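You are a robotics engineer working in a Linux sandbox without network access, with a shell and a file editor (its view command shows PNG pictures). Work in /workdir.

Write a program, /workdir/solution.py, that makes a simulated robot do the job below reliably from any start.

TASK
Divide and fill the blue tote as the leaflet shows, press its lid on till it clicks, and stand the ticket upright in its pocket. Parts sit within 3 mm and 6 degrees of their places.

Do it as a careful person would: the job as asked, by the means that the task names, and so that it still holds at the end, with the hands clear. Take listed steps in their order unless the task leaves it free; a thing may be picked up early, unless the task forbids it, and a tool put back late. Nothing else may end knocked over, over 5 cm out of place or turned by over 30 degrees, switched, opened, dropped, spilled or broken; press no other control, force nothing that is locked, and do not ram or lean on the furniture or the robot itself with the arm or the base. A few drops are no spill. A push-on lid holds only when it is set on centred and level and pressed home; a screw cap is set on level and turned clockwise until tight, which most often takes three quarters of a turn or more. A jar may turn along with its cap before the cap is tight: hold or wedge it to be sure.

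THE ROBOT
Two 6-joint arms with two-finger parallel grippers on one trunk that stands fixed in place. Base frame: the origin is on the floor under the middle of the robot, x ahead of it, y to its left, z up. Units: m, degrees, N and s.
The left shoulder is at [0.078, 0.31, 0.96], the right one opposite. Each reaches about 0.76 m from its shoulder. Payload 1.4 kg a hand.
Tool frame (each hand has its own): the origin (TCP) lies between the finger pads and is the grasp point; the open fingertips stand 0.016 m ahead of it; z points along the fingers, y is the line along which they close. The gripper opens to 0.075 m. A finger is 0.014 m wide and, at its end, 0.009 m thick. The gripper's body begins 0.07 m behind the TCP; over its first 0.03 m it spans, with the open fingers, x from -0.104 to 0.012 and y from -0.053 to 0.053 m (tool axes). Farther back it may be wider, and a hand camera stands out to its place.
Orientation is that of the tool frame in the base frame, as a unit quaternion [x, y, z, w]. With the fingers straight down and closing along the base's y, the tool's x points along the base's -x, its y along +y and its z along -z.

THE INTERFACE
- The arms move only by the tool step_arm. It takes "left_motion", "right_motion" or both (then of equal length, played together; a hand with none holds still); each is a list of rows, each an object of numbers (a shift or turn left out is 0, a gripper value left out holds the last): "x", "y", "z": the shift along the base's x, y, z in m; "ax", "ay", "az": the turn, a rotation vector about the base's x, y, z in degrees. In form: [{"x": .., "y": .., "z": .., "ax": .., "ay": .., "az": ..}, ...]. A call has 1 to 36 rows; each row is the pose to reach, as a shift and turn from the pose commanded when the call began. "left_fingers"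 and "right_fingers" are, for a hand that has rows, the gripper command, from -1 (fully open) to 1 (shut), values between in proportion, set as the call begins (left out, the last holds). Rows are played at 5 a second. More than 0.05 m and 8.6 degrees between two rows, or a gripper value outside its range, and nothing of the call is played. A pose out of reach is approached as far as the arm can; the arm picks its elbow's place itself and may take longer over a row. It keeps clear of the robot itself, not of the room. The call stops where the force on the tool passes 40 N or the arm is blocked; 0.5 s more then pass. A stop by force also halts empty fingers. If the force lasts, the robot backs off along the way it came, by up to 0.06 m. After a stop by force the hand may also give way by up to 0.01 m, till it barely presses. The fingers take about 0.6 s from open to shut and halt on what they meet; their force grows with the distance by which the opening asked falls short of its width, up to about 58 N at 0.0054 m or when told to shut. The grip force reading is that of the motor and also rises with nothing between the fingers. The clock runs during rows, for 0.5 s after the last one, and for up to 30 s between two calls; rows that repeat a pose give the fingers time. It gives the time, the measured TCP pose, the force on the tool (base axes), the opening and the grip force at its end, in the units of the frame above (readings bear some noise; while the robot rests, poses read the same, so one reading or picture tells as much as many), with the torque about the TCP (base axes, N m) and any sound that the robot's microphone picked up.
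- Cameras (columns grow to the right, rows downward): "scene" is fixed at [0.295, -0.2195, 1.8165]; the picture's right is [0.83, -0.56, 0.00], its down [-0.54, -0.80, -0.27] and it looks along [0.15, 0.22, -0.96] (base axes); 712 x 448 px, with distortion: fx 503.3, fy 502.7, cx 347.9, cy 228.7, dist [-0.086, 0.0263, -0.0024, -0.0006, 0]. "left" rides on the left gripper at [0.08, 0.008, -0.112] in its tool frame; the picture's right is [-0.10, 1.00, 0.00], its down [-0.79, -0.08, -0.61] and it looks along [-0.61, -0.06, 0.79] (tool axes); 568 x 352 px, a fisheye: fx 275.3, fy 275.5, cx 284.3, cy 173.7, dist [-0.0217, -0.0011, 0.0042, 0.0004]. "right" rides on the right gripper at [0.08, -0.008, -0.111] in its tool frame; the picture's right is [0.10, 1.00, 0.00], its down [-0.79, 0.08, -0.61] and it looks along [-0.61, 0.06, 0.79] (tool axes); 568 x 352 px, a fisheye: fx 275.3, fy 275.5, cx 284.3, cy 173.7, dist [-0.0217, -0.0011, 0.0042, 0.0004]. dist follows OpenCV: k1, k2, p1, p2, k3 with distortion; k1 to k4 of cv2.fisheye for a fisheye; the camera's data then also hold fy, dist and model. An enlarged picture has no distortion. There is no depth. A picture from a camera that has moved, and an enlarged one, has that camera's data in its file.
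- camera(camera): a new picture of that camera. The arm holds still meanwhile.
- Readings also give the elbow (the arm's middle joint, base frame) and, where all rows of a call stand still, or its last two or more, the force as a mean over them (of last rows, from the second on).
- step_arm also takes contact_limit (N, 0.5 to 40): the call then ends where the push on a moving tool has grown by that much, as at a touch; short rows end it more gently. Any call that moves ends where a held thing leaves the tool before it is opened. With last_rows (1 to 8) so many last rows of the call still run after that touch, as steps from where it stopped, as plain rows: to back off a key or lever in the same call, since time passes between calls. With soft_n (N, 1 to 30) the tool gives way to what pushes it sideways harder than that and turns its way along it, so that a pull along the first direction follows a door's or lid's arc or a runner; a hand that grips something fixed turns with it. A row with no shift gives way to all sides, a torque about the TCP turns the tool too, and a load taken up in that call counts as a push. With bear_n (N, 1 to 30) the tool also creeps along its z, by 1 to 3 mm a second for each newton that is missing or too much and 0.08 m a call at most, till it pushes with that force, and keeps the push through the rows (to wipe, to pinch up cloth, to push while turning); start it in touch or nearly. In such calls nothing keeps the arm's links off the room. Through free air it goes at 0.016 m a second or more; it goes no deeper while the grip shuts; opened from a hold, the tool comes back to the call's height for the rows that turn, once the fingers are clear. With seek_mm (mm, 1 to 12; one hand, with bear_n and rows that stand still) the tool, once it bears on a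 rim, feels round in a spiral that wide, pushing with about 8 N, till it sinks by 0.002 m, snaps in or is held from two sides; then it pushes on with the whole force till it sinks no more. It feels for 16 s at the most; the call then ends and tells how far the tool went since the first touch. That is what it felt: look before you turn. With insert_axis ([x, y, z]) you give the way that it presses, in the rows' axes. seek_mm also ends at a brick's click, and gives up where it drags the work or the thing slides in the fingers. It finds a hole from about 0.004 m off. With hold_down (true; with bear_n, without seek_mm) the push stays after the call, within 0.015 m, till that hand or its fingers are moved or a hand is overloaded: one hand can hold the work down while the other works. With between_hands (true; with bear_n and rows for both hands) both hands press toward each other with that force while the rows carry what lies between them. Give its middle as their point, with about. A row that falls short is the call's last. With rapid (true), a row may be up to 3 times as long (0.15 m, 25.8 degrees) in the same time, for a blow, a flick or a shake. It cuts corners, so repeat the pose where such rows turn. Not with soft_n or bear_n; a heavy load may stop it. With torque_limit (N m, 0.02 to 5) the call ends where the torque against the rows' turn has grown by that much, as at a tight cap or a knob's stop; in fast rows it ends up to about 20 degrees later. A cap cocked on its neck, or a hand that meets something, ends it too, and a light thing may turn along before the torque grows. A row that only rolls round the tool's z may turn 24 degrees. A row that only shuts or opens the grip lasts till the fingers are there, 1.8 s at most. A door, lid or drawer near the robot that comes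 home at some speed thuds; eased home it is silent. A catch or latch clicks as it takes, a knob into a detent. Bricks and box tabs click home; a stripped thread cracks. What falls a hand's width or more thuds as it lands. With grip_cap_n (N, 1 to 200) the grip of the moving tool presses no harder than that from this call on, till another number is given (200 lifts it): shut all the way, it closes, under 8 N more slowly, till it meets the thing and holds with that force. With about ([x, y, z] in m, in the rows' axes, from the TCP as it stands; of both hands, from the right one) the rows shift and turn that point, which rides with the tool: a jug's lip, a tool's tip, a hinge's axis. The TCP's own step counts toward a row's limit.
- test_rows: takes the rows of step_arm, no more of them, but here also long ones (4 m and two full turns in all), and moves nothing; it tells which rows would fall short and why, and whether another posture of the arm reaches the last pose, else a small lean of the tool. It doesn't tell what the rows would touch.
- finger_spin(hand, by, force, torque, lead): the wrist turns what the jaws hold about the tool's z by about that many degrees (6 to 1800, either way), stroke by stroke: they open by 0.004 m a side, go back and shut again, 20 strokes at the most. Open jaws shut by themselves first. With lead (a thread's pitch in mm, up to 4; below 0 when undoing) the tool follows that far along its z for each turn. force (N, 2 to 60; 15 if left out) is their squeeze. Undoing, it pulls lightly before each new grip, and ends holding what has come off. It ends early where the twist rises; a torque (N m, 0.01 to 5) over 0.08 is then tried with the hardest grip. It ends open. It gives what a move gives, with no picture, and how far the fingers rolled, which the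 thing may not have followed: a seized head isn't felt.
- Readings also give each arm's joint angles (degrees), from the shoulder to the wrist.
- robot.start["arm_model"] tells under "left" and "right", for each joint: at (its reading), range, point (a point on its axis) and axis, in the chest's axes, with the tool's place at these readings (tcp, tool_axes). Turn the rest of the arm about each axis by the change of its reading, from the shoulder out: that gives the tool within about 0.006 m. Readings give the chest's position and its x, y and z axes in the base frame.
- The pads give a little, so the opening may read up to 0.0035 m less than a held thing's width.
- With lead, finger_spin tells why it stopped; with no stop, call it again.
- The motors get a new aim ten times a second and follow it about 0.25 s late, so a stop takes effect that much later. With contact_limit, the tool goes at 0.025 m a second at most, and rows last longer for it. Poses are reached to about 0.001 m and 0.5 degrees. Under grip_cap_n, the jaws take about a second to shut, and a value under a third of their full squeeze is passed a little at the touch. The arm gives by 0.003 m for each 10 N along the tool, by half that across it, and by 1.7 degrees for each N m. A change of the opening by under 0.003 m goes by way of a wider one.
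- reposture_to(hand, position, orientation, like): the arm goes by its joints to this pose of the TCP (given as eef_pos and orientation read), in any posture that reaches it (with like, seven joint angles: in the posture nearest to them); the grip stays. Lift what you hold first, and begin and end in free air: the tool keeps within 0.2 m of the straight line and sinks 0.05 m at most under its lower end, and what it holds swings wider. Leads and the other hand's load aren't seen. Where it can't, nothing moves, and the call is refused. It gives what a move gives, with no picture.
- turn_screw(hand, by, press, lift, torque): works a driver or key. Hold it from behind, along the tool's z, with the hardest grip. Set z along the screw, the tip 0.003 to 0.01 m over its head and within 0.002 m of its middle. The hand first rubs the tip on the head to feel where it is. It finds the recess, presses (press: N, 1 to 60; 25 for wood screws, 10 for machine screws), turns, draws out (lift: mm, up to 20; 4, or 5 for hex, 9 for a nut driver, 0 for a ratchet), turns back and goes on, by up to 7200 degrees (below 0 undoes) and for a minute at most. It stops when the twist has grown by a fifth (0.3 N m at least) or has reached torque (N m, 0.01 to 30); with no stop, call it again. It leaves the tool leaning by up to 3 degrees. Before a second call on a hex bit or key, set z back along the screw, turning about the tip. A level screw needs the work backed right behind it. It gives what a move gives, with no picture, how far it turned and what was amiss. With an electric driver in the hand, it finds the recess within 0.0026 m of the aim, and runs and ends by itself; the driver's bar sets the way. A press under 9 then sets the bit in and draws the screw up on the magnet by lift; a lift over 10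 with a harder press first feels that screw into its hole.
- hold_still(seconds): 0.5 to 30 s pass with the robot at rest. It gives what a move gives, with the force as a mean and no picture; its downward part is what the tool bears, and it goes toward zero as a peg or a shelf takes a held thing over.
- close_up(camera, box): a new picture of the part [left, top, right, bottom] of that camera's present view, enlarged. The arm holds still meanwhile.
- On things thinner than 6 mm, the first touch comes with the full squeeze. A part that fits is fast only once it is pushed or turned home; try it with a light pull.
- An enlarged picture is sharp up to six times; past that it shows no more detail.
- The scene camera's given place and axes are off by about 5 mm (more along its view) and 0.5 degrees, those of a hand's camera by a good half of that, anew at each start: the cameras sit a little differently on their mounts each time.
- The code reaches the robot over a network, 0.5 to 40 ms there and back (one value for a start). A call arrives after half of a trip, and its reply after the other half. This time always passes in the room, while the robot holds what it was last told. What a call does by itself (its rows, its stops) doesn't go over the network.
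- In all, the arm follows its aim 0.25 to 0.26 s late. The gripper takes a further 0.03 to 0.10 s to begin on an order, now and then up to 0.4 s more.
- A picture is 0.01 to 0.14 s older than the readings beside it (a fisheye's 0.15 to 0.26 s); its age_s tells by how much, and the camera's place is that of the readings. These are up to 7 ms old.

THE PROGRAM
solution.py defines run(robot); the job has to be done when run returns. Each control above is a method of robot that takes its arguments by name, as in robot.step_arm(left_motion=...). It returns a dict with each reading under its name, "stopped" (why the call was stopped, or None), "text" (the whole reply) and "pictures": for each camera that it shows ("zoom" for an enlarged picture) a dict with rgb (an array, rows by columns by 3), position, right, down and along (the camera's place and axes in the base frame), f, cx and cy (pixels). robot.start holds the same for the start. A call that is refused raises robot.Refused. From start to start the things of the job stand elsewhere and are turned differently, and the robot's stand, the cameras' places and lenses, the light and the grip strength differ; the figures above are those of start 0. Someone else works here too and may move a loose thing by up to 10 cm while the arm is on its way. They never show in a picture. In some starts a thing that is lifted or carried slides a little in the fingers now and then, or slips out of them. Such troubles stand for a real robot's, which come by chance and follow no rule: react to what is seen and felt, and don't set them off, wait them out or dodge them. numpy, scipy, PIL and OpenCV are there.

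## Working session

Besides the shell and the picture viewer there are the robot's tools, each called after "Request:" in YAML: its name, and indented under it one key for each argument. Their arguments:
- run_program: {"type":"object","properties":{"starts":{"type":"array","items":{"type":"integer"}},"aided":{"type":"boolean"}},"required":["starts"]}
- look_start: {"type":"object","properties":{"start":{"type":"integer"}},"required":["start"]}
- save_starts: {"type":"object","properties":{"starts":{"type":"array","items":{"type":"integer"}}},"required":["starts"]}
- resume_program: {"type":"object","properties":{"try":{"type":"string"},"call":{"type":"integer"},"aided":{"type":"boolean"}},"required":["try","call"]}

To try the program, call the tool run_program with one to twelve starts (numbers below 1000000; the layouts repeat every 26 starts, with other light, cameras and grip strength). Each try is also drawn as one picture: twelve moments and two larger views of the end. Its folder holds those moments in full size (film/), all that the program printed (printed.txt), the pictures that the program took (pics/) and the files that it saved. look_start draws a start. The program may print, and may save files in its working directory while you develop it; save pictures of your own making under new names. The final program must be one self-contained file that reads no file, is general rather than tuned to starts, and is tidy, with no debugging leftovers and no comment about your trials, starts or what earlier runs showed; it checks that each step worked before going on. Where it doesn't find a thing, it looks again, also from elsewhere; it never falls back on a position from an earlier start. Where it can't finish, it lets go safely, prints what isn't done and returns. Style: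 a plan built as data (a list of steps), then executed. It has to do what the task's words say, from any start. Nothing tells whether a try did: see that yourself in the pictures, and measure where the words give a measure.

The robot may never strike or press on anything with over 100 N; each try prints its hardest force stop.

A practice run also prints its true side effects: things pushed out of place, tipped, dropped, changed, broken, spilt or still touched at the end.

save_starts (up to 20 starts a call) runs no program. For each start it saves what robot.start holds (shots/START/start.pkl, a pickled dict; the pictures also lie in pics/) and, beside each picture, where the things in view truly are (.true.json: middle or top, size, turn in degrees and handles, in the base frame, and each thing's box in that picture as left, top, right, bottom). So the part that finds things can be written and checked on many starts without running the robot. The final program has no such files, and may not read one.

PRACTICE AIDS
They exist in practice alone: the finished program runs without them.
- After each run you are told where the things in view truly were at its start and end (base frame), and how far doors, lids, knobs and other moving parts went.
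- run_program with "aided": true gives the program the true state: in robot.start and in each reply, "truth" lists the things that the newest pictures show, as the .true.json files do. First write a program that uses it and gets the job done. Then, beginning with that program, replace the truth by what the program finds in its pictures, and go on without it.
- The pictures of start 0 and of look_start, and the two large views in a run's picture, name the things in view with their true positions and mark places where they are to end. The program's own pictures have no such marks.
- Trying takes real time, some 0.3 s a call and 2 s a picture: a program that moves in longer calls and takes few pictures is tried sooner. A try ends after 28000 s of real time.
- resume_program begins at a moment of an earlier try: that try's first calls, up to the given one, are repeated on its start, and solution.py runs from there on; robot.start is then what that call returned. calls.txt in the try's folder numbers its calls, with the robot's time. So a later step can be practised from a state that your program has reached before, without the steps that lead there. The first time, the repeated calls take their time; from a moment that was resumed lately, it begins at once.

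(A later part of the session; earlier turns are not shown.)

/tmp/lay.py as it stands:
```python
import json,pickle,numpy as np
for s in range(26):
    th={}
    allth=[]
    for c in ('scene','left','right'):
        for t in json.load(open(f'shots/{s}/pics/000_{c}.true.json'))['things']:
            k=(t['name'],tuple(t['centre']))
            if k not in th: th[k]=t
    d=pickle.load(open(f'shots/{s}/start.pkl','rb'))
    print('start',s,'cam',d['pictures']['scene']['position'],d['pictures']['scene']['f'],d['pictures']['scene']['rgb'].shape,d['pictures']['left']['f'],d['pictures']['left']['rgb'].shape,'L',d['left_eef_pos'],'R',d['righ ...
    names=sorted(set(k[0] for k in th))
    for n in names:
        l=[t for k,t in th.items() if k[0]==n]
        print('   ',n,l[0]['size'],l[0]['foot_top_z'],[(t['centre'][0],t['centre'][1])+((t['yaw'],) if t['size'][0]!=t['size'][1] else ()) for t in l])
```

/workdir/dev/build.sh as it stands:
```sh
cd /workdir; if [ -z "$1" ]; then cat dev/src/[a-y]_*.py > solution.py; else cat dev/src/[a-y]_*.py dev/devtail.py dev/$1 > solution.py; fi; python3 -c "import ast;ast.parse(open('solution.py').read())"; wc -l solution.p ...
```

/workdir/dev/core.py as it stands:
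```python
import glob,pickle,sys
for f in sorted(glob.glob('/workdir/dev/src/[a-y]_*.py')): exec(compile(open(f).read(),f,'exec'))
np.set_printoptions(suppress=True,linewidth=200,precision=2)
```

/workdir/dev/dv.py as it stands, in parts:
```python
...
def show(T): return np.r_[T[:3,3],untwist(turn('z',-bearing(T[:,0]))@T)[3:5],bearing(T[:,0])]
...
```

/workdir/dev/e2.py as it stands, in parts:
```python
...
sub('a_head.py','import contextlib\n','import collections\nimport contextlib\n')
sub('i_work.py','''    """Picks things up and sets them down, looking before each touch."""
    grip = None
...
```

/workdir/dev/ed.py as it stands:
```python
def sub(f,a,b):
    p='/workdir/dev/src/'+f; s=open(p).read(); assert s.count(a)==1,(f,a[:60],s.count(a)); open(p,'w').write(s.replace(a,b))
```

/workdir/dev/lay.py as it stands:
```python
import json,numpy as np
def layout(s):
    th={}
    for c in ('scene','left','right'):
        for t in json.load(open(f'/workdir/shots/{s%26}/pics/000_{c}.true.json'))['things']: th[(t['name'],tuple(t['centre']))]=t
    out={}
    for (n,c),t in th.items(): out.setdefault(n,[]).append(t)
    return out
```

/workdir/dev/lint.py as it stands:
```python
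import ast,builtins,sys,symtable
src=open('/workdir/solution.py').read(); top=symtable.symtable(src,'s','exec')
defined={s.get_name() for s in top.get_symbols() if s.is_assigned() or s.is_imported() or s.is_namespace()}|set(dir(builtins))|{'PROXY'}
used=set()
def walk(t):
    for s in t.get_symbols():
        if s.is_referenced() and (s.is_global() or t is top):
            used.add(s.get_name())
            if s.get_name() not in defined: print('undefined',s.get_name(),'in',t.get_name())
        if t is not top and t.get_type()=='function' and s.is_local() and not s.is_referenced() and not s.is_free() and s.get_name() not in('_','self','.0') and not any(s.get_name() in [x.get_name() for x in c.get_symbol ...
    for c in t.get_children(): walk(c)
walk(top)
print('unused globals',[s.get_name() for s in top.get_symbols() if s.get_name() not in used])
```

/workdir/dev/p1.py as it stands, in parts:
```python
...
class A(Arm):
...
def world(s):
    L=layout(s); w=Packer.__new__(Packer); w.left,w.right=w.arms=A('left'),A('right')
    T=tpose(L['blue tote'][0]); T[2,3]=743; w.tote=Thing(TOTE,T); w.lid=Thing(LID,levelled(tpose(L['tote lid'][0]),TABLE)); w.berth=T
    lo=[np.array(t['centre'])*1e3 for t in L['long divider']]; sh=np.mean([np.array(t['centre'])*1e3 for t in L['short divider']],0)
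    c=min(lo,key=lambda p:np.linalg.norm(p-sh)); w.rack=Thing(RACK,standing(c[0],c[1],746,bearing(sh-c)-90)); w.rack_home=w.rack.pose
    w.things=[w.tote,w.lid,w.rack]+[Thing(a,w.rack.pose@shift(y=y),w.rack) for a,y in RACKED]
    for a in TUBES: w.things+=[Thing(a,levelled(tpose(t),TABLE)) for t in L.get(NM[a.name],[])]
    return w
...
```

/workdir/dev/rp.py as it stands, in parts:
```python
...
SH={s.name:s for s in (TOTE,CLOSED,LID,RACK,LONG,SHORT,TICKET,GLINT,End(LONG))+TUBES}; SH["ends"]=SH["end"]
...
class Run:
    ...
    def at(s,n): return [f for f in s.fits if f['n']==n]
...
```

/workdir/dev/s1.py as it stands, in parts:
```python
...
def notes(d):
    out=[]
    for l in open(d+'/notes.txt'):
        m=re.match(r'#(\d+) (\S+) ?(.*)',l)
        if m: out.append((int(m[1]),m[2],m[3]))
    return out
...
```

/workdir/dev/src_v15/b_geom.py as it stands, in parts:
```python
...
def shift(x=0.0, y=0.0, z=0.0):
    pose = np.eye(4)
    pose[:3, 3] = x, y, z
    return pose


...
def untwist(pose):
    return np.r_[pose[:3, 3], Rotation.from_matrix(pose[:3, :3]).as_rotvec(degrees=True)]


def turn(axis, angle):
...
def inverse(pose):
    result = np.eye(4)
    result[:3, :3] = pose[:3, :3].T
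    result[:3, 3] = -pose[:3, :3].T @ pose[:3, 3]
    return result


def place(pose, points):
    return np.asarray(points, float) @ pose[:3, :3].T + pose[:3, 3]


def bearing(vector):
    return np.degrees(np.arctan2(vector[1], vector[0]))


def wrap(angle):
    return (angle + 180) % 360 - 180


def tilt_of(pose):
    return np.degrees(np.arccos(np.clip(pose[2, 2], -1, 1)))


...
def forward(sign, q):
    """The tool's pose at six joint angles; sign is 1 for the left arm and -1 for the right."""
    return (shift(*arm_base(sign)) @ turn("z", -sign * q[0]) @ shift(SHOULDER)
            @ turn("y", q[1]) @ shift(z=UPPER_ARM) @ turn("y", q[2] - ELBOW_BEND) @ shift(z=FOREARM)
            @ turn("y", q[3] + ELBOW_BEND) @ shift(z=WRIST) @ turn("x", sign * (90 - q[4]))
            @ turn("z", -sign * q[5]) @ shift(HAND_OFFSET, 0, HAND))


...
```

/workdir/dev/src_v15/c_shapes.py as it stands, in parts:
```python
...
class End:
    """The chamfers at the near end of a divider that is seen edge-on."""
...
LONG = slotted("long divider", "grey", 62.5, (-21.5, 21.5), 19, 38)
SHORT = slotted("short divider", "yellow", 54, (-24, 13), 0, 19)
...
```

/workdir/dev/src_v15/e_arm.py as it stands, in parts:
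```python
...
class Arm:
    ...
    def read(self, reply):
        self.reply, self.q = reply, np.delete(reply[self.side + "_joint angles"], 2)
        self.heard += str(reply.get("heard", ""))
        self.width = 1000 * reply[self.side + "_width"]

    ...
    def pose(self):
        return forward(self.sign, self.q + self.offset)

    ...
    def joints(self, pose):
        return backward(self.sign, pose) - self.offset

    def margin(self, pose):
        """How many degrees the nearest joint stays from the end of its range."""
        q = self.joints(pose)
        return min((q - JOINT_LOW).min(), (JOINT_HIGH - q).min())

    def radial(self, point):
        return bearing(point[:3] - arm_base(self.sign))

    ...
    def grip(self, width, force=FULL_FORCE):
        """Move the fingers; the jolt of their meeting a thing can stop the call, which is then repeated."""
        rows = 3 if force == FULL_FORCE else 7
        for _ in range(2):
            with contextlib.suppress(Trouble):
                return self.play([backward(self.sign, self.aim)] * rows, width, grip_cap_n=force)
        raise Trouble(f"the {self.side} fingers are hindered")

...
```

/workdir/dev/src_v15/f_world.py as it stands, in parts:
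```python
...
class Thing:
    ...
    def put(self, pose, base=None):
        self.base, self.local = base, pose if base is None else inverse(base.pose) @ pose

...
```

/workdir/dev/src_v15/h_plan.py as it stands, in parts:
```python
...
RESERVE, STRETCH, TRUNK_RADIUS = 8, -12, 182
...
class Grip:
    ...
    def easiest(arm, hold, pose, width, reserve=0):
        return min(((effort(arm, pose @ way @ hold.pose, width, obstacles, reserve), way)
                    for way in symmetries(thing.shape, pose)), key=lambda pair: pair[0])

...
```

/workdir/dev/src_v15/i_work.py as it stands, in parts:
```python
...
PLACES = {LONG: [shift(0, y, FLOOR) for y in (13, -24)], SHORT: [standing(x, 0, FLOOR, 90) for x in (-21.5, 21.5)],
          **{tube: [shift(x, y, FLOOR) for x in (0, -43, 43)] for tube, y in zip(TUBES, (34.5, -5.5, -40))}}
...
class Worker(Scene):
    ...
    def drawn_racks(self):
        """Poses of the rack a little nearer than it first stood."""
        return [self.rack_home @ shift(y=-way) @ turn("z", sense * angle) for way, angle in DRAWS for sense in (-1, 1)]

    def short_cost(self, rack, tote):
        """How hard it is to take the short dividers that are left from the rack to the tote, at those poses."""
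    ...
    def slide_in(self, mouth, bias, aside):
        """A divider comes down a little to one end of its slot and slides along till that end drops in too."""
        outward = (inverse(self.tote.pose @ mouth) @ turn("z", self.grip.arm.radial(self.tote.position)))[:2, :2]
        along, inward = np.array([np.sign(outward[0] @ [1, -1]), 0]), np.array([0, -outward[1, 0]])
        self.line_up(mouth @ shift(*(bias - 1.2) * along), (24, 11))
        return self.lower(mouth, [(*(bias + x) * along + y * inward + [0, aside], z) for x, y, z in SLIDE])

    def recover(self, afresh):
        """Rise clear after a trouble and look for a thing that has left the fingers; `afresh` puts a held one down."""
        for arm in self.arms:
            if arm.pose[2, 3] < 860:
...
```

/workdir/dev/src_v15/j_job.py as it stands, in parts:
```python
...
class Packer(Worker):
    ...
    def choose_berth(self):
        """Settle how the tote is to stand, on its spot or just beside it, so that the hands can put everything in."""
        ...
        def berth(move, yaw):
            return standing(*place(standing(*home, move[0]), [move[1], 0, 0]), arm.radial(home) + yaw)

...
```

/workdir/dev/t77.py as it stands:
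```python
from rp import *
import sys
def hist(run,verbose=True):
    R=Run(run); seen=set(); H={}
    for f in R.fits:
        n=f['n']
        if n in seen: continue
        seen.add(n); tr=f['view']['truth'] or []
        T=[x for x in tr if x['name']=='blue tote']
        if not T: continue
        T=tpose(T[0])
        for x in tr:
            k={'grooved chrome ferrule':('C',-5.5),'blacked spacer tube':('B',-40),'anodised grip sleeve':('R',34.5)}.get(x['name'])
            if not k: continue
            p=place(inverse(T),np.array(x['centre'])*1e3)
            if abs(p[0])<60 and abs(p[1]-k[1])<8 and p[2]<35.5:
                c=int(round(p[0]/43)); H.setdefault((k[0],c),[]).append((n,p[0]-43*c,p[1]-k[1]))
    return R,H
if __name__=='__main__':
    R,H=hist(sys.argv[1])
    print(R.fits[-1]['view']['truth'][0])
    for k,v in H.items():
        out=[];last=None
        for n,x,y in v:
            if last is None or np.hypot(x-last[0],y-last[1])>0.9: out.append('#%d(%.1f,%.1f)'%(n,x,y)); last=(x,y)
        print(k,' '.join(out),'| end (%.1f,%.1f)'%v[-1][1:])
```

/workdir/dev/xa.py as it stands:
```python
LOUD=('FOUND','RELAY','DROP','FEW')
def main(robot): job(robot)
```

```bash
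cd /workdir/dev; cat > t86.py <<'E'
from rp import *
SH['end']=End(SHORT)
r=Run('052_start244')
r.show([115,121,127,139,145,153],3,(560,420),1)
E
python3 t86.py; cat mont.py | head -20; grep -n "def mont" -A12 dv.py
```

```text
import sys,cv2,numpy as np
def mont(ims,cols=3,size=None,out='/tmp/m.png',labels=None):
    h=max(i.shape[0] for i in ims); w=max(i.shape[1] for i in ims)
    o=[]
    for k,i in enumerate(ims):
        c=np.zeros((h,w,3),np.uint8); c[:i.shape[0],:i.shape[1]]=i
        if size: c=cv2.resize(c,None,fx=size/w,fy=size/w,interpolation=cv2.INTER_AREA if size<w else cv2.INTER_CUBIC)
        if labels: cv2.putText(c,str(labels[k]),(4,16),0,0.55,(0,255,255),1)
        o.append(c)
    while len(o)%cols: o.append(o[0]*0)
    cv2.imwrite(out,np.vstack([np.hstack(o[i:i+cols]) for i in range(0,len(o),cols)]))
if __name__=='__main__':
    f=sys.argv[3:]
    mont([cv2.imread(x) for x in f],int(sys.argv[1]),int(sys.argv[2]) or None,labels=[x.split('/')[-1] for x in f])Traceback (most recent call last):
  File "/workdir/dev/t86.py", line 4, in <module>
    r.show([115,121,127,139,145,153],3,(560,420),1)
    ~~~~~~^^^^^^^^^^^^^^^^^^^^^^^^^^^^^^^^^^^^^^^^^
  File "/workdir/dev/rp.py", line 28, in show
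    def show(s,ns,cols=3,size=None,k=1): mont([s.pic(n,k) if s.at(n) else cv2.imread(s.files[n]) for n in ns],cols,size,labels=ns)
                                         ~~~~^^^^^^^^^^^^^^^^^^^^^^^^^^^^^^^^^^^^^^^^^^^^^^^^^^^^^^^^^^^^^^^^^^^^^^^^^^^^^^^^^^^^^
  File "/workdir/dev/mont.py", line 7, in mont
    if size: c=cv2.resize(c,None,fx=size/w,fy=size/w,interpolation=cv2.INTER_AREA if size<w else cv2.INTER_CUBIC)
                                    ~~~~^~
TypeError: unsupported operand type(s) for /: 'tuple' and 'int'
```

```bash
cd /workdir/dev; cat > t87.py <<'E'
from rp import *
import sys,re
for name in sys.argv[1:]:
  for d in sorted(glob.glob('/workdir/runs/%s*'%name)):
    try: r=Run(d.split('/')[-1]); L=open(d+'/notes.txt').read().split('\n')
    except Exception as e: continue
    out=[]; tilt=None
    for i,l in enumerate(L):
        if ' TAKE ' in l: tilt=l.split()[-2] if 'divider' in l else None
        if tilt and ' lower -12' in l:
            n=int(l.split()[0][1:])-1
            F=[f for f in r.at(n) if f['last']]
            try: D=[f for f in F if 'divider' in f['name']][-1]; T=[f for f in F if f['name']=='tote'][-1]
            except: continue
            p=place(inverse(T['pose'])@D['pose'],[0,0,0]); q=D['view']['q']
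            if p[2]<48.5 or q[3]>83: out.append('%s tilt %s z%.0f q3 %.0f q2 %.0f %s'%(D['name'][0],tilt,p[2],q[3],q[2],l.split('[')[1][:17]))
    if out: print(d.split('/')[-1],' | '.join(out))
E
python3 t87.py 03 04 05 2>&1 | cut -c1-260
```

```text
043_start218 s tilt 30 z50 q3 84 q2 45  2.5 -3.8  1.  -0 | s tilt 30 z47 q3 83 q2 47  1.5 -3.2  1.9 -0 | s tilt 30 z46 q3 84 q2 47  0.3 -5.3 -8.2 -1 | s tilt 30 z46 q3 85 q2 46 -0.8 -5.9 -7.3 -1 | s tilt 30 z46 q3 84 q2 47  0.9 -5.9 -2.7 -1 | s tilt 30 z53 q3 
044_start218 s tilt 30 z52 q3 85 q2 44  1.  -5.7 -7.3 -1 | s tilt 30 z53 q3 84 q2 45   0.8   1.5 -11.8
044_start221 l tilt 10 z48 q3 36 q2 102  -0.6   0.5 -14.2
052_start244 s tilt 30 z43 q3 85 q2 47  3.5 -8.2  3.4 -1
```

```bash
cd /workdir/dev; grep -l "berth" *.py | tr '\n' ' '; cat dv.py | head -50; cat cases.py | head -60; ls /workdir/shots | tr '\n' ' '
```

```text
e3.py final_v1.py final_v2.py p1.py p10.py p11.py p3.py p8.py p9.py t41.py t46.py t47.py t48.py t49.py t50.py t51.py t52.py xd.py from core import *
from mont import mont
from lay import layout
MOUNT={'left':twist([79.9,7.7,-111.5,-28.43,-31.34,91.76]),'right':twist([80.2,-7.9,-111.5,-30.58,-27.72,81.10])}
def q6(r,h): q=r[h+'_joint angles']; return np.array([q[0],q[1],q[3],q[4],q[5],q[6]])
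class FakeArm:
    def __init__(s,r,h): s.sign=1 if h=='left' else -1; s.q=q6(r,h); s.width=r[h+'_width']*1e3; s.mount=MOUNT[h]; s.offset=np.zeros(6)
    def eye_at(s,q): return forward(s.sign,q+s.offset)@s.mount
    @property
    def pose(s): return forward(s.sign,s.q+s.offset)
def oldviews(run):
    log=pickle.load(open(f'/workdir/runs/{run}/log.pkl','rb')); V={}
    for i,(n,k,r) in enumerate(log):
        if 'left_eef_pos' in r: last=r
        if n=='close_up' and k['camera']!='scene':
            a=FakeArm(last,k['camera']); V[i]=View(r['pictures']['zoom'],a,[a]); V[i].raw=r['pictures']['zoom']['rgb']; V[i].truth=r.get('truth')
    names=sorted(int(f.split('/')[-1][:3]) for f in glob.glob(f'/workdir/runs/{run}/pics/*zoom.png'))
    return dict(zip(names,V.values()))
def overlay(v,items,k=1,mask=True,others=()):
    im=np.ascontiguousarray(getattr(v,'raw',v.rgb).astype(np.uint8)[...,::-1])
    if mask: im[cv2.morphologyEx(v.free,cv2.MORPH_GRADIENT,np.ones((2,2),np.uint8))>0]=(255,0,255)
    im=cv2.resize(im,None,fx=k,fy=k,interpolation=cv2.INTER_CUBIC)
    for j,(g,T) in enumerate(items):
        for u in v.contour(g,T,others)[0]: cv2.circle(im,tuple(np.round(((u+.5)*k-.5)*8).astype(int)),6,[(0,255,0),(0,255,255),(0,0,255)][j%3],-1,cv2.LINE_AA,3)
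    return im
def one(s): return [(s,np.eye(4))]
def tpose(t):
    T=standing(t['centre'][0]*1e3,t['centre'][1]*1e3,t['foot_top_z'][0]*1e3,t['yaw'])
    return T@shift(y=5.25) if t['name']=='blue tote' else T
def show(T): return np.r_[T[:3,3],untwist(turn('z',-bearing(T[:,0]))@T)[3:5],bearing(T[:,0])]
def ortho(v,T,axis,val,ra,rb,s=8,gamma=0.7,grid=5):
    import v0
    return v0.ortho(dict(rgb=v.raw,f=v.focal,cx=v.centre[0],cy=v.centre[1]),(lambda M:(M.__setitem__((slice(0,3),3),M[:3,3]/1e3),M)[1])(inverse(v.eye)@T),axis,val,ra,rb,s,gamma,grid)
class RecArm:
    def __init__(s,side,mount): s.side=side; s.sign=1 if side=='left' else -1; s.mount=s.nominal_mount=mount; s.offset=np.zeros(6)
    def eye_at(s,q): return forward(s.sign,q+s.offset)@s.mount
    @property
    def pose(s): return forward(s.sign,s.q+s.offset)
def recviews(run):
    log=pickle.load(open(f'/workdir/runs/{run}/log.pkl','rb')); A={}; V=[]
    for r in log:
        a=A.setdefault(r['side'],RecArm(r['side'],r['mount'])); a.q=r['q']; a.width=r['width']; p=dict(r['pic']); p['rgb']=cv2.imdecode(p['rgb'],1)
        v=View(p,a,[a]); v.raw=p['rgb']; v.tag=r['tag']; v.rec=r; V.append(v)
    return A,V
from s1 import *
def cases():
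    out=[]
    for d in sorted(glob.glob('/workdir/runs/031_*')):
        R=None
        for n,k,r in notes(d):
            if k=='CASE':
                R=R or Run(d.split('/')[-1]); ns=[int(x) for x in nums(r)]; out.append((R,r.split('[')[0].strip(),ns))
    return out
if __name__=='__main__':
    C=cases(); ims=[]; L=[]
    for i,(R,name,ns) in enumerate(C):
        im=cv2.imread(R.files[ns[-1] if len(ns)<3 else ns[1]]); h,w=im.shape[:2]; ims.append(cv2.resize(im[:int(h*.8)],None,fx=300/w,fy=300/w,interpolation=cv2.INTER_AREA)[:230]); L.append('%d %s'%(i,name))
    mont(ims,7,labels=L)
0 1 10 11 12 13 14 15 16 17 18 19 2 20 21 22 23 24 25 3 4 5 6 7 8 9 
```

```bash
cd /workdir/dev; ls -lt p*.py t4*.py t5*.py | head -12; cat p11.py; cat p10.py; cat lay.py; cat core.py
```

```text
-rw-r--r-- 1 agent agent  872 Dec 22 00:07 p11.py
-rw-r--r-- 1 agent agent 1595 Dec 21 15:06 t42.py
-rw-r--r-- 1 agent agent 1595 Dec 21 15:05 t55.py
-rw-r--r-- 1 agent agent 1599 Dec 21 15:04 t54.py
-rw-r--r-- 1 agent agent 2380 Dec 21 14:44 p3.py
-rw-r--r-- 1 agent agent 1860 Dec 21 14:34 t46.py
-rw-r--r-- 1 agent agent  917 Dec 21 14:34 t51.py
-rw-r--r-- 1 agent agent  943 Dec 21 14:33 t53.py
-rw-r--r-- 1 agent agent  674 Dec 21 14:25 t52.py
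-rw-r--r-- 1 agent agent  919 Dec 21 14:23 t50.py
-rw-r--r-- 1 agent agent  940 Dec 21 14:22 t49.py
-rw-r--r-- 1 agent agent  639 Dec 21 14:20 t48.py
from p1 import *
import os
B=pickle.load(open('berths.pkl','rb')); print(type(B), len(B))
for s in range(26):
    w=world(s); w.choose_berth(); w.tote.put(w.berth); out=[]
    w.things=[w.tote,w.lid,w.rack]
    for shape in (LONG,SHORT,SLEEVE,FERRULE,SPACER):
        row=[Thing(shape,w.tote.pose@g,w.tote) for g in PLACES[shape]]; w.things+=row
        if shape in (FERRULE,SPACER):
          for i,dx in ((0,-5),(0,5),(1,4),(2,-4),(1,-4),(2,4)):
            t=row[i]; t.local=shift(dx)@PLACES[shape][i]
            g=best_grip(w.arms,t,w.tote.pose@PLACES[shape][i],w.others(t))
            out.append('   --      ' if g.cost==np.inf else '%s%2d %4.0f/%-4.0f'%(g.arm.side[0],round(180-tilt_of(g.hold.pose)),bearing((g.start@g.hold.pose)[:,0]),bearing((g.end@g.hold.pose)[:,0])))
            t.local=PLACES[shape][i]
          out.append('|')
    print(s,*out,flush=True)
from p1 import *
s=int(sys.argv[1]); w=world(s); arm=w.left; rack=w.rack
others = [(other.shape, other.pose) for other in w.things if other.base is None and other is not rack]
parts = [part for part in w.things if part.shape is SHORT]
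for way,angle in ((28,14),(36,20),(42,10),(42,24)):
  for sense in -1,1:
    pose=w.rack_home @ shift(y=-way) @ turn("z", sense * angle); row=[]
    for base in 0,180:
      for yaw in range(-25,26,10):
        T=standing(*w.berth[:3,3],arm.radial(w.berth[:,3])+base+yaw)
        g=[max((best_grip([arm], Thing(SHORT, pose @ levelled(part.local, 0)), T @ goal, others[1:] + [(RACK, pose)] + [(LONG, T @ goal) for goal in PLACES[LONG]], res) for part in parts for goal in PLACES[SHORT]),key=lambda g:g.cost) for res in (0,8)]
        row.append('/'.join('-' if v.cost==np.inf else '%d'%min(9,v.cost) for v in g))
    print(way,sense*angle,round(clearance(place(pose, RACK.top_edge()[0]), others)),' '.join(row))
import json,numpy as np
def layout(s):
    th={}
    for c in ('scene','left','right'):
        for t in json.load(open(f'/workdir/shots/{s%26}/pics/000_{c}.true.json'))['things']: th[(t['name'],tuple(t['centre']))]=t
    out={}
    for (n,c),t in th.items(): out.setdefault(n,[]).append(t)
    return out
import glob,pickle,sys
for f in sorted(glob.glob('/workdir/dev/src/[a-y]_*.py')): exec(compile(open(f).read(),f,'exec'))
np.set_printoptions(suppress=True,linewidth=200,precision=2)
```

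```bash
cd /workdir/dev; cat p1.py; cat > p12.py <<'E'
from p1 import *
def hover_margin(g,goal):
    return g.arm.joints(shift(z=48)@goal@g.end@g.hold.pose)
for s in map(int,sys.argv[1:]):
    w=world(s); w.choose_berth(); home=w.tote.pose; w.tote.put(w.berth); out=[]
    racks=[w.rack.pose]+w.drawn_racks()
    costs=[w.short_cost(r,w.berth) for r in racks]
    k=0 if costs[0]<=min(max(c,6) for c in costs[1:])+1 else 1+int(np.argmin([max(c,6) for c in costs[1:]]))
    w.rack.put(racks[k])
    for shape in (LONG,SHORT):
        for goal in PLACES[shape]:
            g=w.easiest(shape,goal)
            if g.cost==np.inf: g=w.easiest(shape,goal,STRETCH)
            if g.cost==np.inf: out.append('none'); continue
            q=hover_margin(g,w.tote.pose@goal)
            out.append('%s t%d c%.1f q2 %.0f q3 %.0f'%(g.arm.side[0],round(180-tilt_of(g.hold.pose)),g.cost,q[2],q[3]))
            g.thing.put(w.tote.pose@goal,w.tote); g.thing.in_place=True
    print(s,np.round((w.berth-home)[:2,3]),round(wrap(bearing(w.berth[:,0])-w.left.radial(w.berth[:,3]))),'rack',k,' | '.join(out),flush=True)
E
time python3 p12.py $(seq 0 25)
```

```text
from rp import *
import core, sys
def note(*a): pass
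core.note=note
class A(Arm):
    def __init__(s,side): s.side=side; s.sign=1 if side=='left' else -1; s.offset=np.zeros(6); s.mount=MOUNT[side]
def world(s):
    L=layout(s); w=Packer.__new__(Packer); w.left,w.right=w.arms=A('left'),A('right')
    T=tpose(L['blue tote'][0]); T[2,3]=743; w.tote=Thing(TOTE,T); w.lid=Thing(LID,levelled(tpose(L['tote lid'][0]),TABLE)); w.berth=T
    lo=[np.array(t['centre'])*1e3 for t in L['long divider']]; sh=np.mean([np.array(t['centre'])*1e3 for t in L['short divider']],0)
    c=min(lo,key=lambda p:np.linalg.norm(p-sh)); w.rack=Thing(RACK,standing(c[0],c[1],746,bearing(sh-c)-90)); w.rack_home=w.rack.pose
    w.things=[w.tote,w.lid,w.rack]+[Thing(a,w.rack.pose@shift(y=y),w.rack) for a,y in RACKED]
    for a in TUBES: w.things+=[Thing(a,levelled(tpose(t),TABLE)) for t in L.get(NM[a.name],[])]
    return w
if __name__=='__main__':
  for s in range(26):
    w=world(s); arm=w.left; out=[]
    def cost(pose,part): return min(h.cost+effort(arm,pose@part.local@h.pose,h.opening,[]) for h in holds(part.shape))
    P=[p for p in w.things if p.base is w.rack]; P.sort(key=lambda p:p.local[1,3])
    print(s,np.round([cost(w.rack.pose,p) for p in P],1),end=' ')
    if max(cost(w.rack.pose,p) for p in P[1:])>3:
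        print([(way,sense*angle,round(max(cost(pose,p) for p in P[2:]),1),round(clearance(place(pose,RACK.top_edge()[0]),w.others(w.rack)))) for way,angle in DRAWS for sense in (-1,1) for pose in [w.rack_home@shift(y=-way)@turn('z',sense*angle)]],end='')
    print()
0 [0. 0.] -15 rack 0 l t10 c3.0 q2 55 q3 60 | l t10 c3.0 q2 61 q3 57 | l t10 c4.6 q2 66 q3 62 | l t20 c5.9 q2 47 q3 69
1 [0. 0.] 0 rack 0 l t10 c2.8 q2 121 q3 33 | l t10 c2.8 q2 121 q3 33 | l t10 c4.5 q2 125 q3 43 | l t10 c4.5 q2 114 q3 46
2 [0. 0.] 0 rack 0 l t10 c3.1 q2 98 q3 41 | l t10 c3.1 q2 98 q3 41 | l t10 c4.8 q2 103 q3 49 | l t10 c4.8 q2 89 q3 55
3 [0. 0.] 0 rack 0 l t10 c2.9 q2 90 q3 44 | l t10 c2.9 q2 90 q3 44 | l t10 c4.6 q2 95 q3 53 | l t10 c4.7 q2 80 q3 59
4 [0. 0.] -180 rack 0 l t10 c2.8 q2 96 q3 42 | l t10 c2.8 q2 96 q3 42 | l t10 c4.6 q2 87 q3 56 | l t10 c4.6 q2 101 q3 50
5 [0. 0.] 0 rack 0 l t10 c2.8 q2 93 q3 43 | l t10 c2.8 q2 93 q3 43 | l t10 c4.6 q2 98 q3 51 | l t10 c4.7 q2 83 q3 57
6 [0. 0.] -180 rack 0 l t10 c3.1 q2 96 q3 42 | l t10 c3.1 q2 96 q3 42 | l t10 c4.8 q2 87 q3 56 | l t10 c4.8 q2 101 q3 50
7 [0. 0.] 20 rack 0 l t10 c3.1 q2 109 q3 37 | l t0 c3.8 q2 93 q3 52 | l t10 c4.8 q2 112 q3 43 | l t10 c4.8 q2 100 q3 47
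8 [0. 0.] 0 rack 0 l t10 c3.2 q2 123 q3 33 | l t10 c3.5 q2 123 q3 33 | l t10 c4.9 q2 126 q3 43 | l t10 c4.8 q2 115 q3 46
9 [0. 0.] 0 rack 3 l t10 c2.8 q2 99 q3 41 | l t10 c2.9 q2 99 q3 41 | l t10 c4.7 q2 104 q3 49 | l t10 c5.0 q2 90 q3 54
10 [-22.  11.] 0 rack 7 l t10 c2.7 q2 78 q3 49 | l t10 c2.8 q2 78 q3 49 | l t10 c4.7 q2 84 q3 57 | l t20 c5.7 q2 65 q3 66
11 [0. 0.] 10 rack 0 l t10 c3.1 q2 122 q3 33 | l t10 c3.2 q2 120 q3 34 | l t10 c4.7 q2 125 q3 41 | l t10 c4.6 q2 114 q3 44
12 [0. 0.] -180 rack 0 l t10 c2.7 q2 108 q3 37 | l t10 c2.7 q2 108 q3 37 | l t10 c4.5 q2 100 q3 50 | l t10 c4.5 q2 112 q3 46
13 [0. 0.] 20 rack 0 l t0 c3.4 q2 85 q3 55 | l t10 c3.9 q2 65 q3 72 | l t10 c4.8 q2 102 q3 46 | l t10 c4.8 q2 89 q3 52
14 [0. 0.] -180 rack 0 l t10 c3.0 q2 83 q3 47 | l t10 c3.0 q2 83 q3 47 | l t10 c4.7 q2 71 q3 62 | l t10 c4.7 q2 88 q3 55
15 [0. 0.] 15 rack 0 l t10 c3.0 q2 98 q3 41 | l t10 c3.1 q2 94 q3 43 | l t10 c4.6 q2 101 q3 47 | l t10 c4.6 q2 88 q3 53
16 [0. 0.] -180 rack 0 l t10 c3.1 q2 103 q3 39 | l t10 c3.2 q2 103 q3 39 | l t10 c4.8 q2 94 q3 53 | l t10 c4.8 q2 107 q3 48
17 [0. 0.] -180 rack 0 l t10 c2.7 q2 83 q3 47 | l t10 c2.8 q2 83 q3 47 | l t10 c4.6 q2 72 q3 62 | l t10 c4.6 q2 89 q3 55
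18 [0. 0.] 0 rack 0 l t10 c2.9 q2 104 q3 39 | l t10 c2.9 q2 104 q3 39 | l t10 c4.7 q2 108 q3 48 | l t10 c4.8 q2 96 q3 52
19 [0. 0.] -180 rack 0 l t10 c3.0 q2 75 q3 50 | l t10 c3.0 q2 75 q3 50 | l t10 c4.7 q2 62 q3 66 | l t10 c4.8 q2 81 q3 58
20 [0. 0.] -180 rack 0 l t10 c2.9 q2 111 q3 36 | l t10 c3.0 q2 111 q3 36 | l t10 c4.7 q2 103 q3 49 | l t10 c4.7 q2 115 q3 45
21 [-23.  10.] 0 rack 0 l t10 c2.8 q2 97 q3 41 | l t10 c2.9 q2 97 q3 41 | l t10 c4.7 q2 102 q3 50 | l t10 c4.7 q2 88 q3 55
22 [0. 0.] -180 rack 3 l t10 c2.9 q2 80 q3 48 | l t10 c3.0 q2 80 q3 48 | l t10 c4.7 q2 68 q3 63 | l t10 c5.0 q2 86 q3 56
23 [0. 0.] 0 rack 7 l t10 c2.6 q2 77 q3 49 | l t10 c2.7 q2 77 q3 50 | l t10 c5.3 q2 83 q3 57 | l t20 c5.5 q2 64 q3 66
24 [0. 0.] 0 rack 3 l t10 c3.0 q2 111 q3 36 | l t10 c3.0 q2 111 q3 36 | l t10 c4.7 q2 115 q3 45 | l t10 c4.9 q2 103 q3 49
25 [0. 0.] -180 rack 6 l t10 c2.7 q2 88 q3 45 | l t10 c2.7 q2 88 q3 45 | l t10 c4.6 q2 77 q3 60 | l t20 c5.5 q2 92 q3 55
real	7m35.006s
user	6m58.001s
sys	0m0.332s
```

```bash
cd /workdir/dev; cat > t88.py <<'E'
from p1 import *
for name,n in (('052_start244',153),('043_start218',None),('044_start218',None)):
    r=Run(name)
    if n is None:
        L=[l for l in open(r.dir+'/notes.txt') if ' lower -12' in l]; n=int(L[-1].split()[0][1:])-1
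    F=[f for f in r.at(n) if f['last']]; D=[f for f in F if 'divider' in f['name']][-1]; T=[f for f in F if f['name']=='tote'][-1]
    a=A('left'); a.offset=D['offset']; tool=forward(1,D['view']['q']+a.offset); local=inverse(tool)@D['pose']
    print(name,n,a.offset,np.round(untwist(inverse(T['pose'])@D['pose']),1))
    for lean in (-3,-2,-1,0,1,2,3):
        print(lean,[np.round(a.joints(T['pose']@PLACES[SHORT][1]@shift(z=37+h)@turn('x',lean)@inverse(local))[2:4]).tolist() for h in (-37,-17,0,11,24,46)])
E
python3 t88.py
```

```text
052_start244 153 [ 2.77  0.8  -1.16 -5.29 -0.61  1.59] [11.6  1.2 42.5  0.7 -0.2 90. ]
-3 [[56.0, 73.0], [54.0, 76.0], [52.0, 80.0], [50.0, 82.0], [47.0, 85.0], [41.0, 90.0]]
-2 [[53.0, 75.0], [51.0, 79.0], [48.0, 82.0], [46.0, 84.0], [43.0, 87.0], [37.0, 93.0]]
-1 [[50.0, 78.0], [47.0, 81.0], [45.0, 85.0], [42.0, 87.0], [39.0, 90.0], [31.0, 97.0]]
0 [[46.0, 80.0], [44.0, 84.0], [40.0, 88.0], [38.0, 90.0], [33.0, 94.0], [20.0, 103.0]]
1 [[42.0, 83.0], [39.0, 87.0], [35.0, 91.0], [32.0, 94.0], [26.0, 99.0], [15.0, 106.0]]
2 [[38.0, 86.0], [34.0, 91.0], [28.0, 95.0], [22.0, 100.0], [15.0, 105.0], [15.0, 107.0]]
3 [[32.0, 90.0], [26.0, 96.0], [15.0, 103.0], [15.0, 104.0], [15.0, 106.0], [15.0, 108.0]]
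043_start218 430 [ 2.97  0.5  -1.59 -4.69 -0.58  1.18] [21.7  1.1 46.7  0.1  0.6 90.2]
-3 [[77.0, 56.0], [75.0, 60.0], [74.0, 63.0], [72.0, 65.0], [71.0, 67.0], [67.0, 72.0]]
-2 [[75.0, 58.0], [73.0, 62.0], [71.0, 65.0], [70.0, 67.0], [68.0, 69.0], [65.0, 74.0]]
-1 [[73.0, 61.0], [71.0, 64.0], [69.0, 67.0], [68.0, 69.0], [66.0, 71.0], [62.0, 76.0]]
0 [[70.0, 63.0], [68.0, 66.0], [67.0, 69.0], [65.0, 71.0], [63.0, 74.0], [59.0, 78.0]]
1 [[68.0, 65.0], [66.0, 68.0], [64.0, 71.0], [63.0, 73.0], [60.0, 76.0], [56.0, 80.0]]
2 [[65.0, 67.0], [63.0, 70.0], [61.0, 73.0], [60.0, 75.0], [58.0, 78.0], [53.0, 83.0]]
3 [[63.0, 69.0], [61.0, 73.0], [59.0, 76.0], [57.0, 78.0], [55.0, 80.0], [50.0, 85.0]]
044_start218 159 [ 2.9   0.54 -1.68 -4.58 -0.64  1.09] [21.5  1.3 52.6 -0.2 -0.1 90. ]
-3 [[61.0, 68.0], [59.0, 71.0], [57.0, 75.0], [55.0, 77.0], [53.0, 79.0], [48.0, 84.0]]
-2 [[58.0, 70.0], [56.0, 74.0], [54.0, 77.0], [52.0, 79.0], [49.0, 82.0], [44.0, 87.0]]
-1 [[55.0, 73.0], [53.0, 76.0], [50.0, 79.0], [48.0, 82.0], [46.0, 85.0], [40.0, 90.0]]
0 [[52.0, 75.0], [49.0, 79.0], [47.0, 82.0], [45.0, 84.0], [42.0, 87.0], [34.0, 93.0]]
1 [[48.0, 78.0], [46.0, 82.0], [43.0, 85.0], [40.0, 88.0], [37.0, 91.0], [27.0, 98.0]]
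2 [[44.0, 81.0], [41.0, 85.0], [38.0, 88.0], [35.0, 91.0], [30.0, 95.0], [15.0, 105.0]]
3 [[40.0, 84.0], [36.0, 88.0], [32.0, 92.0], [28.0, 96.0], [15.0, 103.0], [15.0, 106.0]]
```

```bash
cd /workdir/dev; python3 - <<'E'
from ed import sub
sub('i_work.py','''        """A divider comes down a little to one end of its slot and slides along till that end drops in too."""
        outward = (inverse(self.tote.pose @ mouth) @ turn("z", self.grip.arm.radial(self.tote.position)))[:2, :2]
''','''        """A divider comes down a little to one end of its slot and slides along till that end drops in too.

        It leans as little as the arm needs to hold it above the slot.
        """
        arm, hand = self.grip.arm, inverse(self.grip.thing.local)
        mouth = max((mouth @ turn("x", lean) for lean in sorted(range(-4, 5), key=abs)),
                    key=lambda pose: min(arm.margin(self.tote.pose @ shift(z=16) @ pose @ hand), 3))
        outward = (inverse(self.tote.pose @ mouth) @ turn("z", arm.radial(self.tote.position)))[:2, :2]
''')
E
awk '{n=substr($1,2)+0; if (n>=345 && n<=420) print}' ../runs/052_start242/notes.txt | grep -v "miss\|HELD" | cut -c1-160; python3 t77.py 052_start242 | cut -c1-250
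```

```text
#345 hover tote [-0.1 -1.8 -0.2  0.1  0.  -0.4]
#347 hover tote [-0.6  1.4 -1.2  0.1  0.1 -0. ]
#349 hover tote [ 0.7 -0.1  1.2 -0.1  0.1 -0.1]
#350 lower 44.0 [-0.2  0.5 43.1 -0.   0.3 -0.1] [0.9, -0.4, -0.4]
#351 lower 39.36650986204781 [ 0.1  0.5 38.9 -0.   0.4 -0.1] [0.5, 0.2, 0.2]
#352 lower 33.415341477751824 [ 0.1  1.7 31.3 -0.   0.5  0. ] [1.0, 0.4, 0.6]
#353 lower 28.11382014606388 [ 1.   0.5 26.3  0.   0.5 -0.1] [-0.3, -0.1, 0.9]
#354 lower 18.40532264964181 [ 2.3 -0.3 17.5  0.   0.3 -0.1] [0.2, 0.9, 1.5]
#355 lower 10.192783574583974 [ 1.8 -0.4 10.5 -0.   0.4 -0.2] [0.2, 0.9, 0.9]
#356 lower 7.300026914777035 [ 1.3 -0.2  6.8 -0.   0.4 -0.2] [0.0, 0.1, 0.9]
#359 PLACED chrome ferrule True [41.9 -6.   4.1] [-1.1 -0.5  0.1  0.1  0.  -0. ]
#360 PLACED chrome ferrule True [-1.5 -7.5  4.1] [-1.5 -2.   0.1  0.1 -0.   0. ]
#360 SHIFT chrome ferrule left 22 135 52 [-1.6 -1.4]
#364 hover tote [-2.5  3.  -2.4  0.4 -0.4  0. ]
#366 hover tote [-0.8  1.3 -0.7  0.1 -0.6  0. ]
#367 down [-1.2  0.8 -1.   0.  -0.3 -0.2] 1.2
#368 width 29.5
#370 lower 30.0 [-2.8 -3.1 29.4 -0.3  0.3  0.3] [0.3, 0.7, -0.1]
#371 lower 26.250464500713587 [-1.5 -2.5 22.5 -0.9  0.8  0.2] [-2.3, 1.9, -0.6]
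#372 lower 23.6439690384836 [-0.9 -1.9 20.9 -1.1  0.9  0.2] [-2.5, 2.2, -0.7]
#373 lower 20.094389830999127 [ 0.6 -0.3 18.4 -1.   0.8  0.3] [-2.5, 0.1, -0.4]
#374 lower 16.953594982705727 [ 2.5  1.8 15.9 -0.7  0.6  0.2] [-0.7, 0.2, 0.0]
#375 lower 13.604249332908784 [ 3.8  3.2 14.5 -0.4  0.3  0.2] [0.7, 0.1, 1.2]
#376 lower 9.595961784515248 [ 2.3  1.6 11.  -0.4  0.3  0.2] [0.2, 0.2, 0.4]
#377 lower 1.8143791660947954 [ 0.4 -0.6  2.8 -0.6  0.5  0.2] [0.1, -0.2, 0.2]
#378 lower -0.4664297236216043 [ 0.9  0.9  0.9 -0.4  0.3  0.3] [0.8, 0.0, 0.6]
#381 PLACED chrome ferrule True [ 0.3 -6.1  4. ] [ 0.3 -0.6 -0.   0.   0.1 -0. ]
#382 PLACED chrome ferrule True [-44.1  -2.8   4. ] [-1.1  2.7  0.   0.  -0.   0. ]
#383 PLACED chrome ferrule True [41.3 -4.4  4. ] [-1.7  1.1 -0.  -0.  -0.  -0. ]
#383 SHIFT chrome ferrule right 40 -135 52 [-1.1  0.5]
#387 hover tote [-5.2  2.2 -2.5 -0.2 -1.4 -0.3]
#389 hover tote [-3.7  1.4 -0.7 -0.3  0.2  0.3]
#391 hover tote [ 0.6  0.5  1.  -0.1  0.2  0.2]
#392 down [ 0.6  1.1  0.3 -0.1  0.1  0.3] -0.6
#393 width 29.3
#395 lower 30.0 [-3.9 -0.  16.7 -0.2  0.5 -0.3] [0.8, 2.8, -1.0]
#396 lower 30.0 [-1.9 -0.6 18.1 -0.2  0.4 -0.3] [-2.6, -5.7, -1.9]
#397 lower 26.0 [-1.9 -0.5 16.8 -0.2  0.5 -0.4] [-3.2, -4.7, -0.2]
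#398 lower 22.0 [-2.2 -0.8 13.4 -0.3  0.7 -0.4] [-1.9, -4.1, -0.7]
#399 lower 19.0 [-2.7 -1.1 10.7 -0.4  0.8 -0.4] [-1.9, -3.5, 0.2]
#400 lower 16.0 [-2.6  0.1  9.4 -0.4  0.8 -0.3] [-1.0, -2.5, 0.9]
#401 lower 13.0 [-2.7  0.1  6.9 -0.4  0.8 -0.3] [-0.3, -2.1, 0.6]
#402 lower 6.6535663996639585 [-1.5  0.9  1.9 -0.2  0.6 -0.3] [0.4, 1.4, 0.6]
#403 lower 6.6535663996639585 [-1.3 -0.1  1.  -0.3  0.7 -0.4] [-1.4, -0.6, 0.7]
#404 lower 6.6535663996639585 [-1.3 -0.1  1.  -0.3  0.7 -0.4] [-0.4, -0.9, 0.5]
#405 lower 6.6535663996639585 [-0.8  0.3  1.6 -0.2  0.6 -0.4] [-1.0, -2.5, 0.2]
#408 PLACED chrome ferrule True [39.6 -7.   4. ] [-3.4 -1.5 -0.   0.1 -0.1 -0. ]
#408 TAKE black tube right 22 2.0
#411 hover black tube [ 1.1 -0.6 -4.7  0.2 -0.2 -0.1]
#413 hover black tube [-0.9 -2.4  0.1  0.3 -0.4 -0.2]
#415 hover black tube [ 0.8  0.3 -0.6  0.1  0.1 -0.1]
#416 down [-1.6  0.4  0.2  0.1  0.1 -0.1] 1.6
#417 width 24.2
{'name': 'blue tote', 'centre': [0.335, 0.178, 0.765], 'size': [0.132, 0.126, 0.044], 'yaw': -23.0, 'tilt': 0, 'foot_top_z': [0.743, 0.787]}
('R', 0) #174(0.7,-0.4) #381(-1.0,1.1) #408(-0.6,0.2) #592(-2.0,0.7) | end (-2.0,0.7)
('R', -1) #199(1.1,0.0) #272(0.7,1.0) #359(1.1,0.0) #592(0.2,-0.3) | end (0.2,-0.3)
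('C', 1) #359(-0.8,0.8) #408(-2.7,-0.0) #592(-3.6,-0.4) | end (-3.6,-0.4)
('C', -1) #359(-0.3,2.5) #592(-1.2,2.1) | end (-1.2,2.1)
('C', 0) #359(-1.8,-0.5) #381(1.3,-0.3) #408(0.4,-0.7) #592(-0.5,-1.1) | end (-0.5,-1.1)
('R', 1) #359(1.7,0.9) #592(0.7,0.5) | end (0.7,0.5)
('B', 0) #439(0.1,1.1) #514(-0.2,2.1) #592(-1.2,1.7) | end (-1.2,1.7)
('B', -1) #466(0.1,0.2) #592(-0.8,-0.2) | end (-0.8,-0.2)
('B', 1) #491(-0.8,-0.6) #592(-1.8,-1.0) | end (-1.8,-1.0)
```

```bash
cd /workdir/dev; python3 lint.py | grep -v "unused local"; sh build.sh xa.py
```

```text
unused globals ['save', 'restore', 'bring']
1898 solution.py
```

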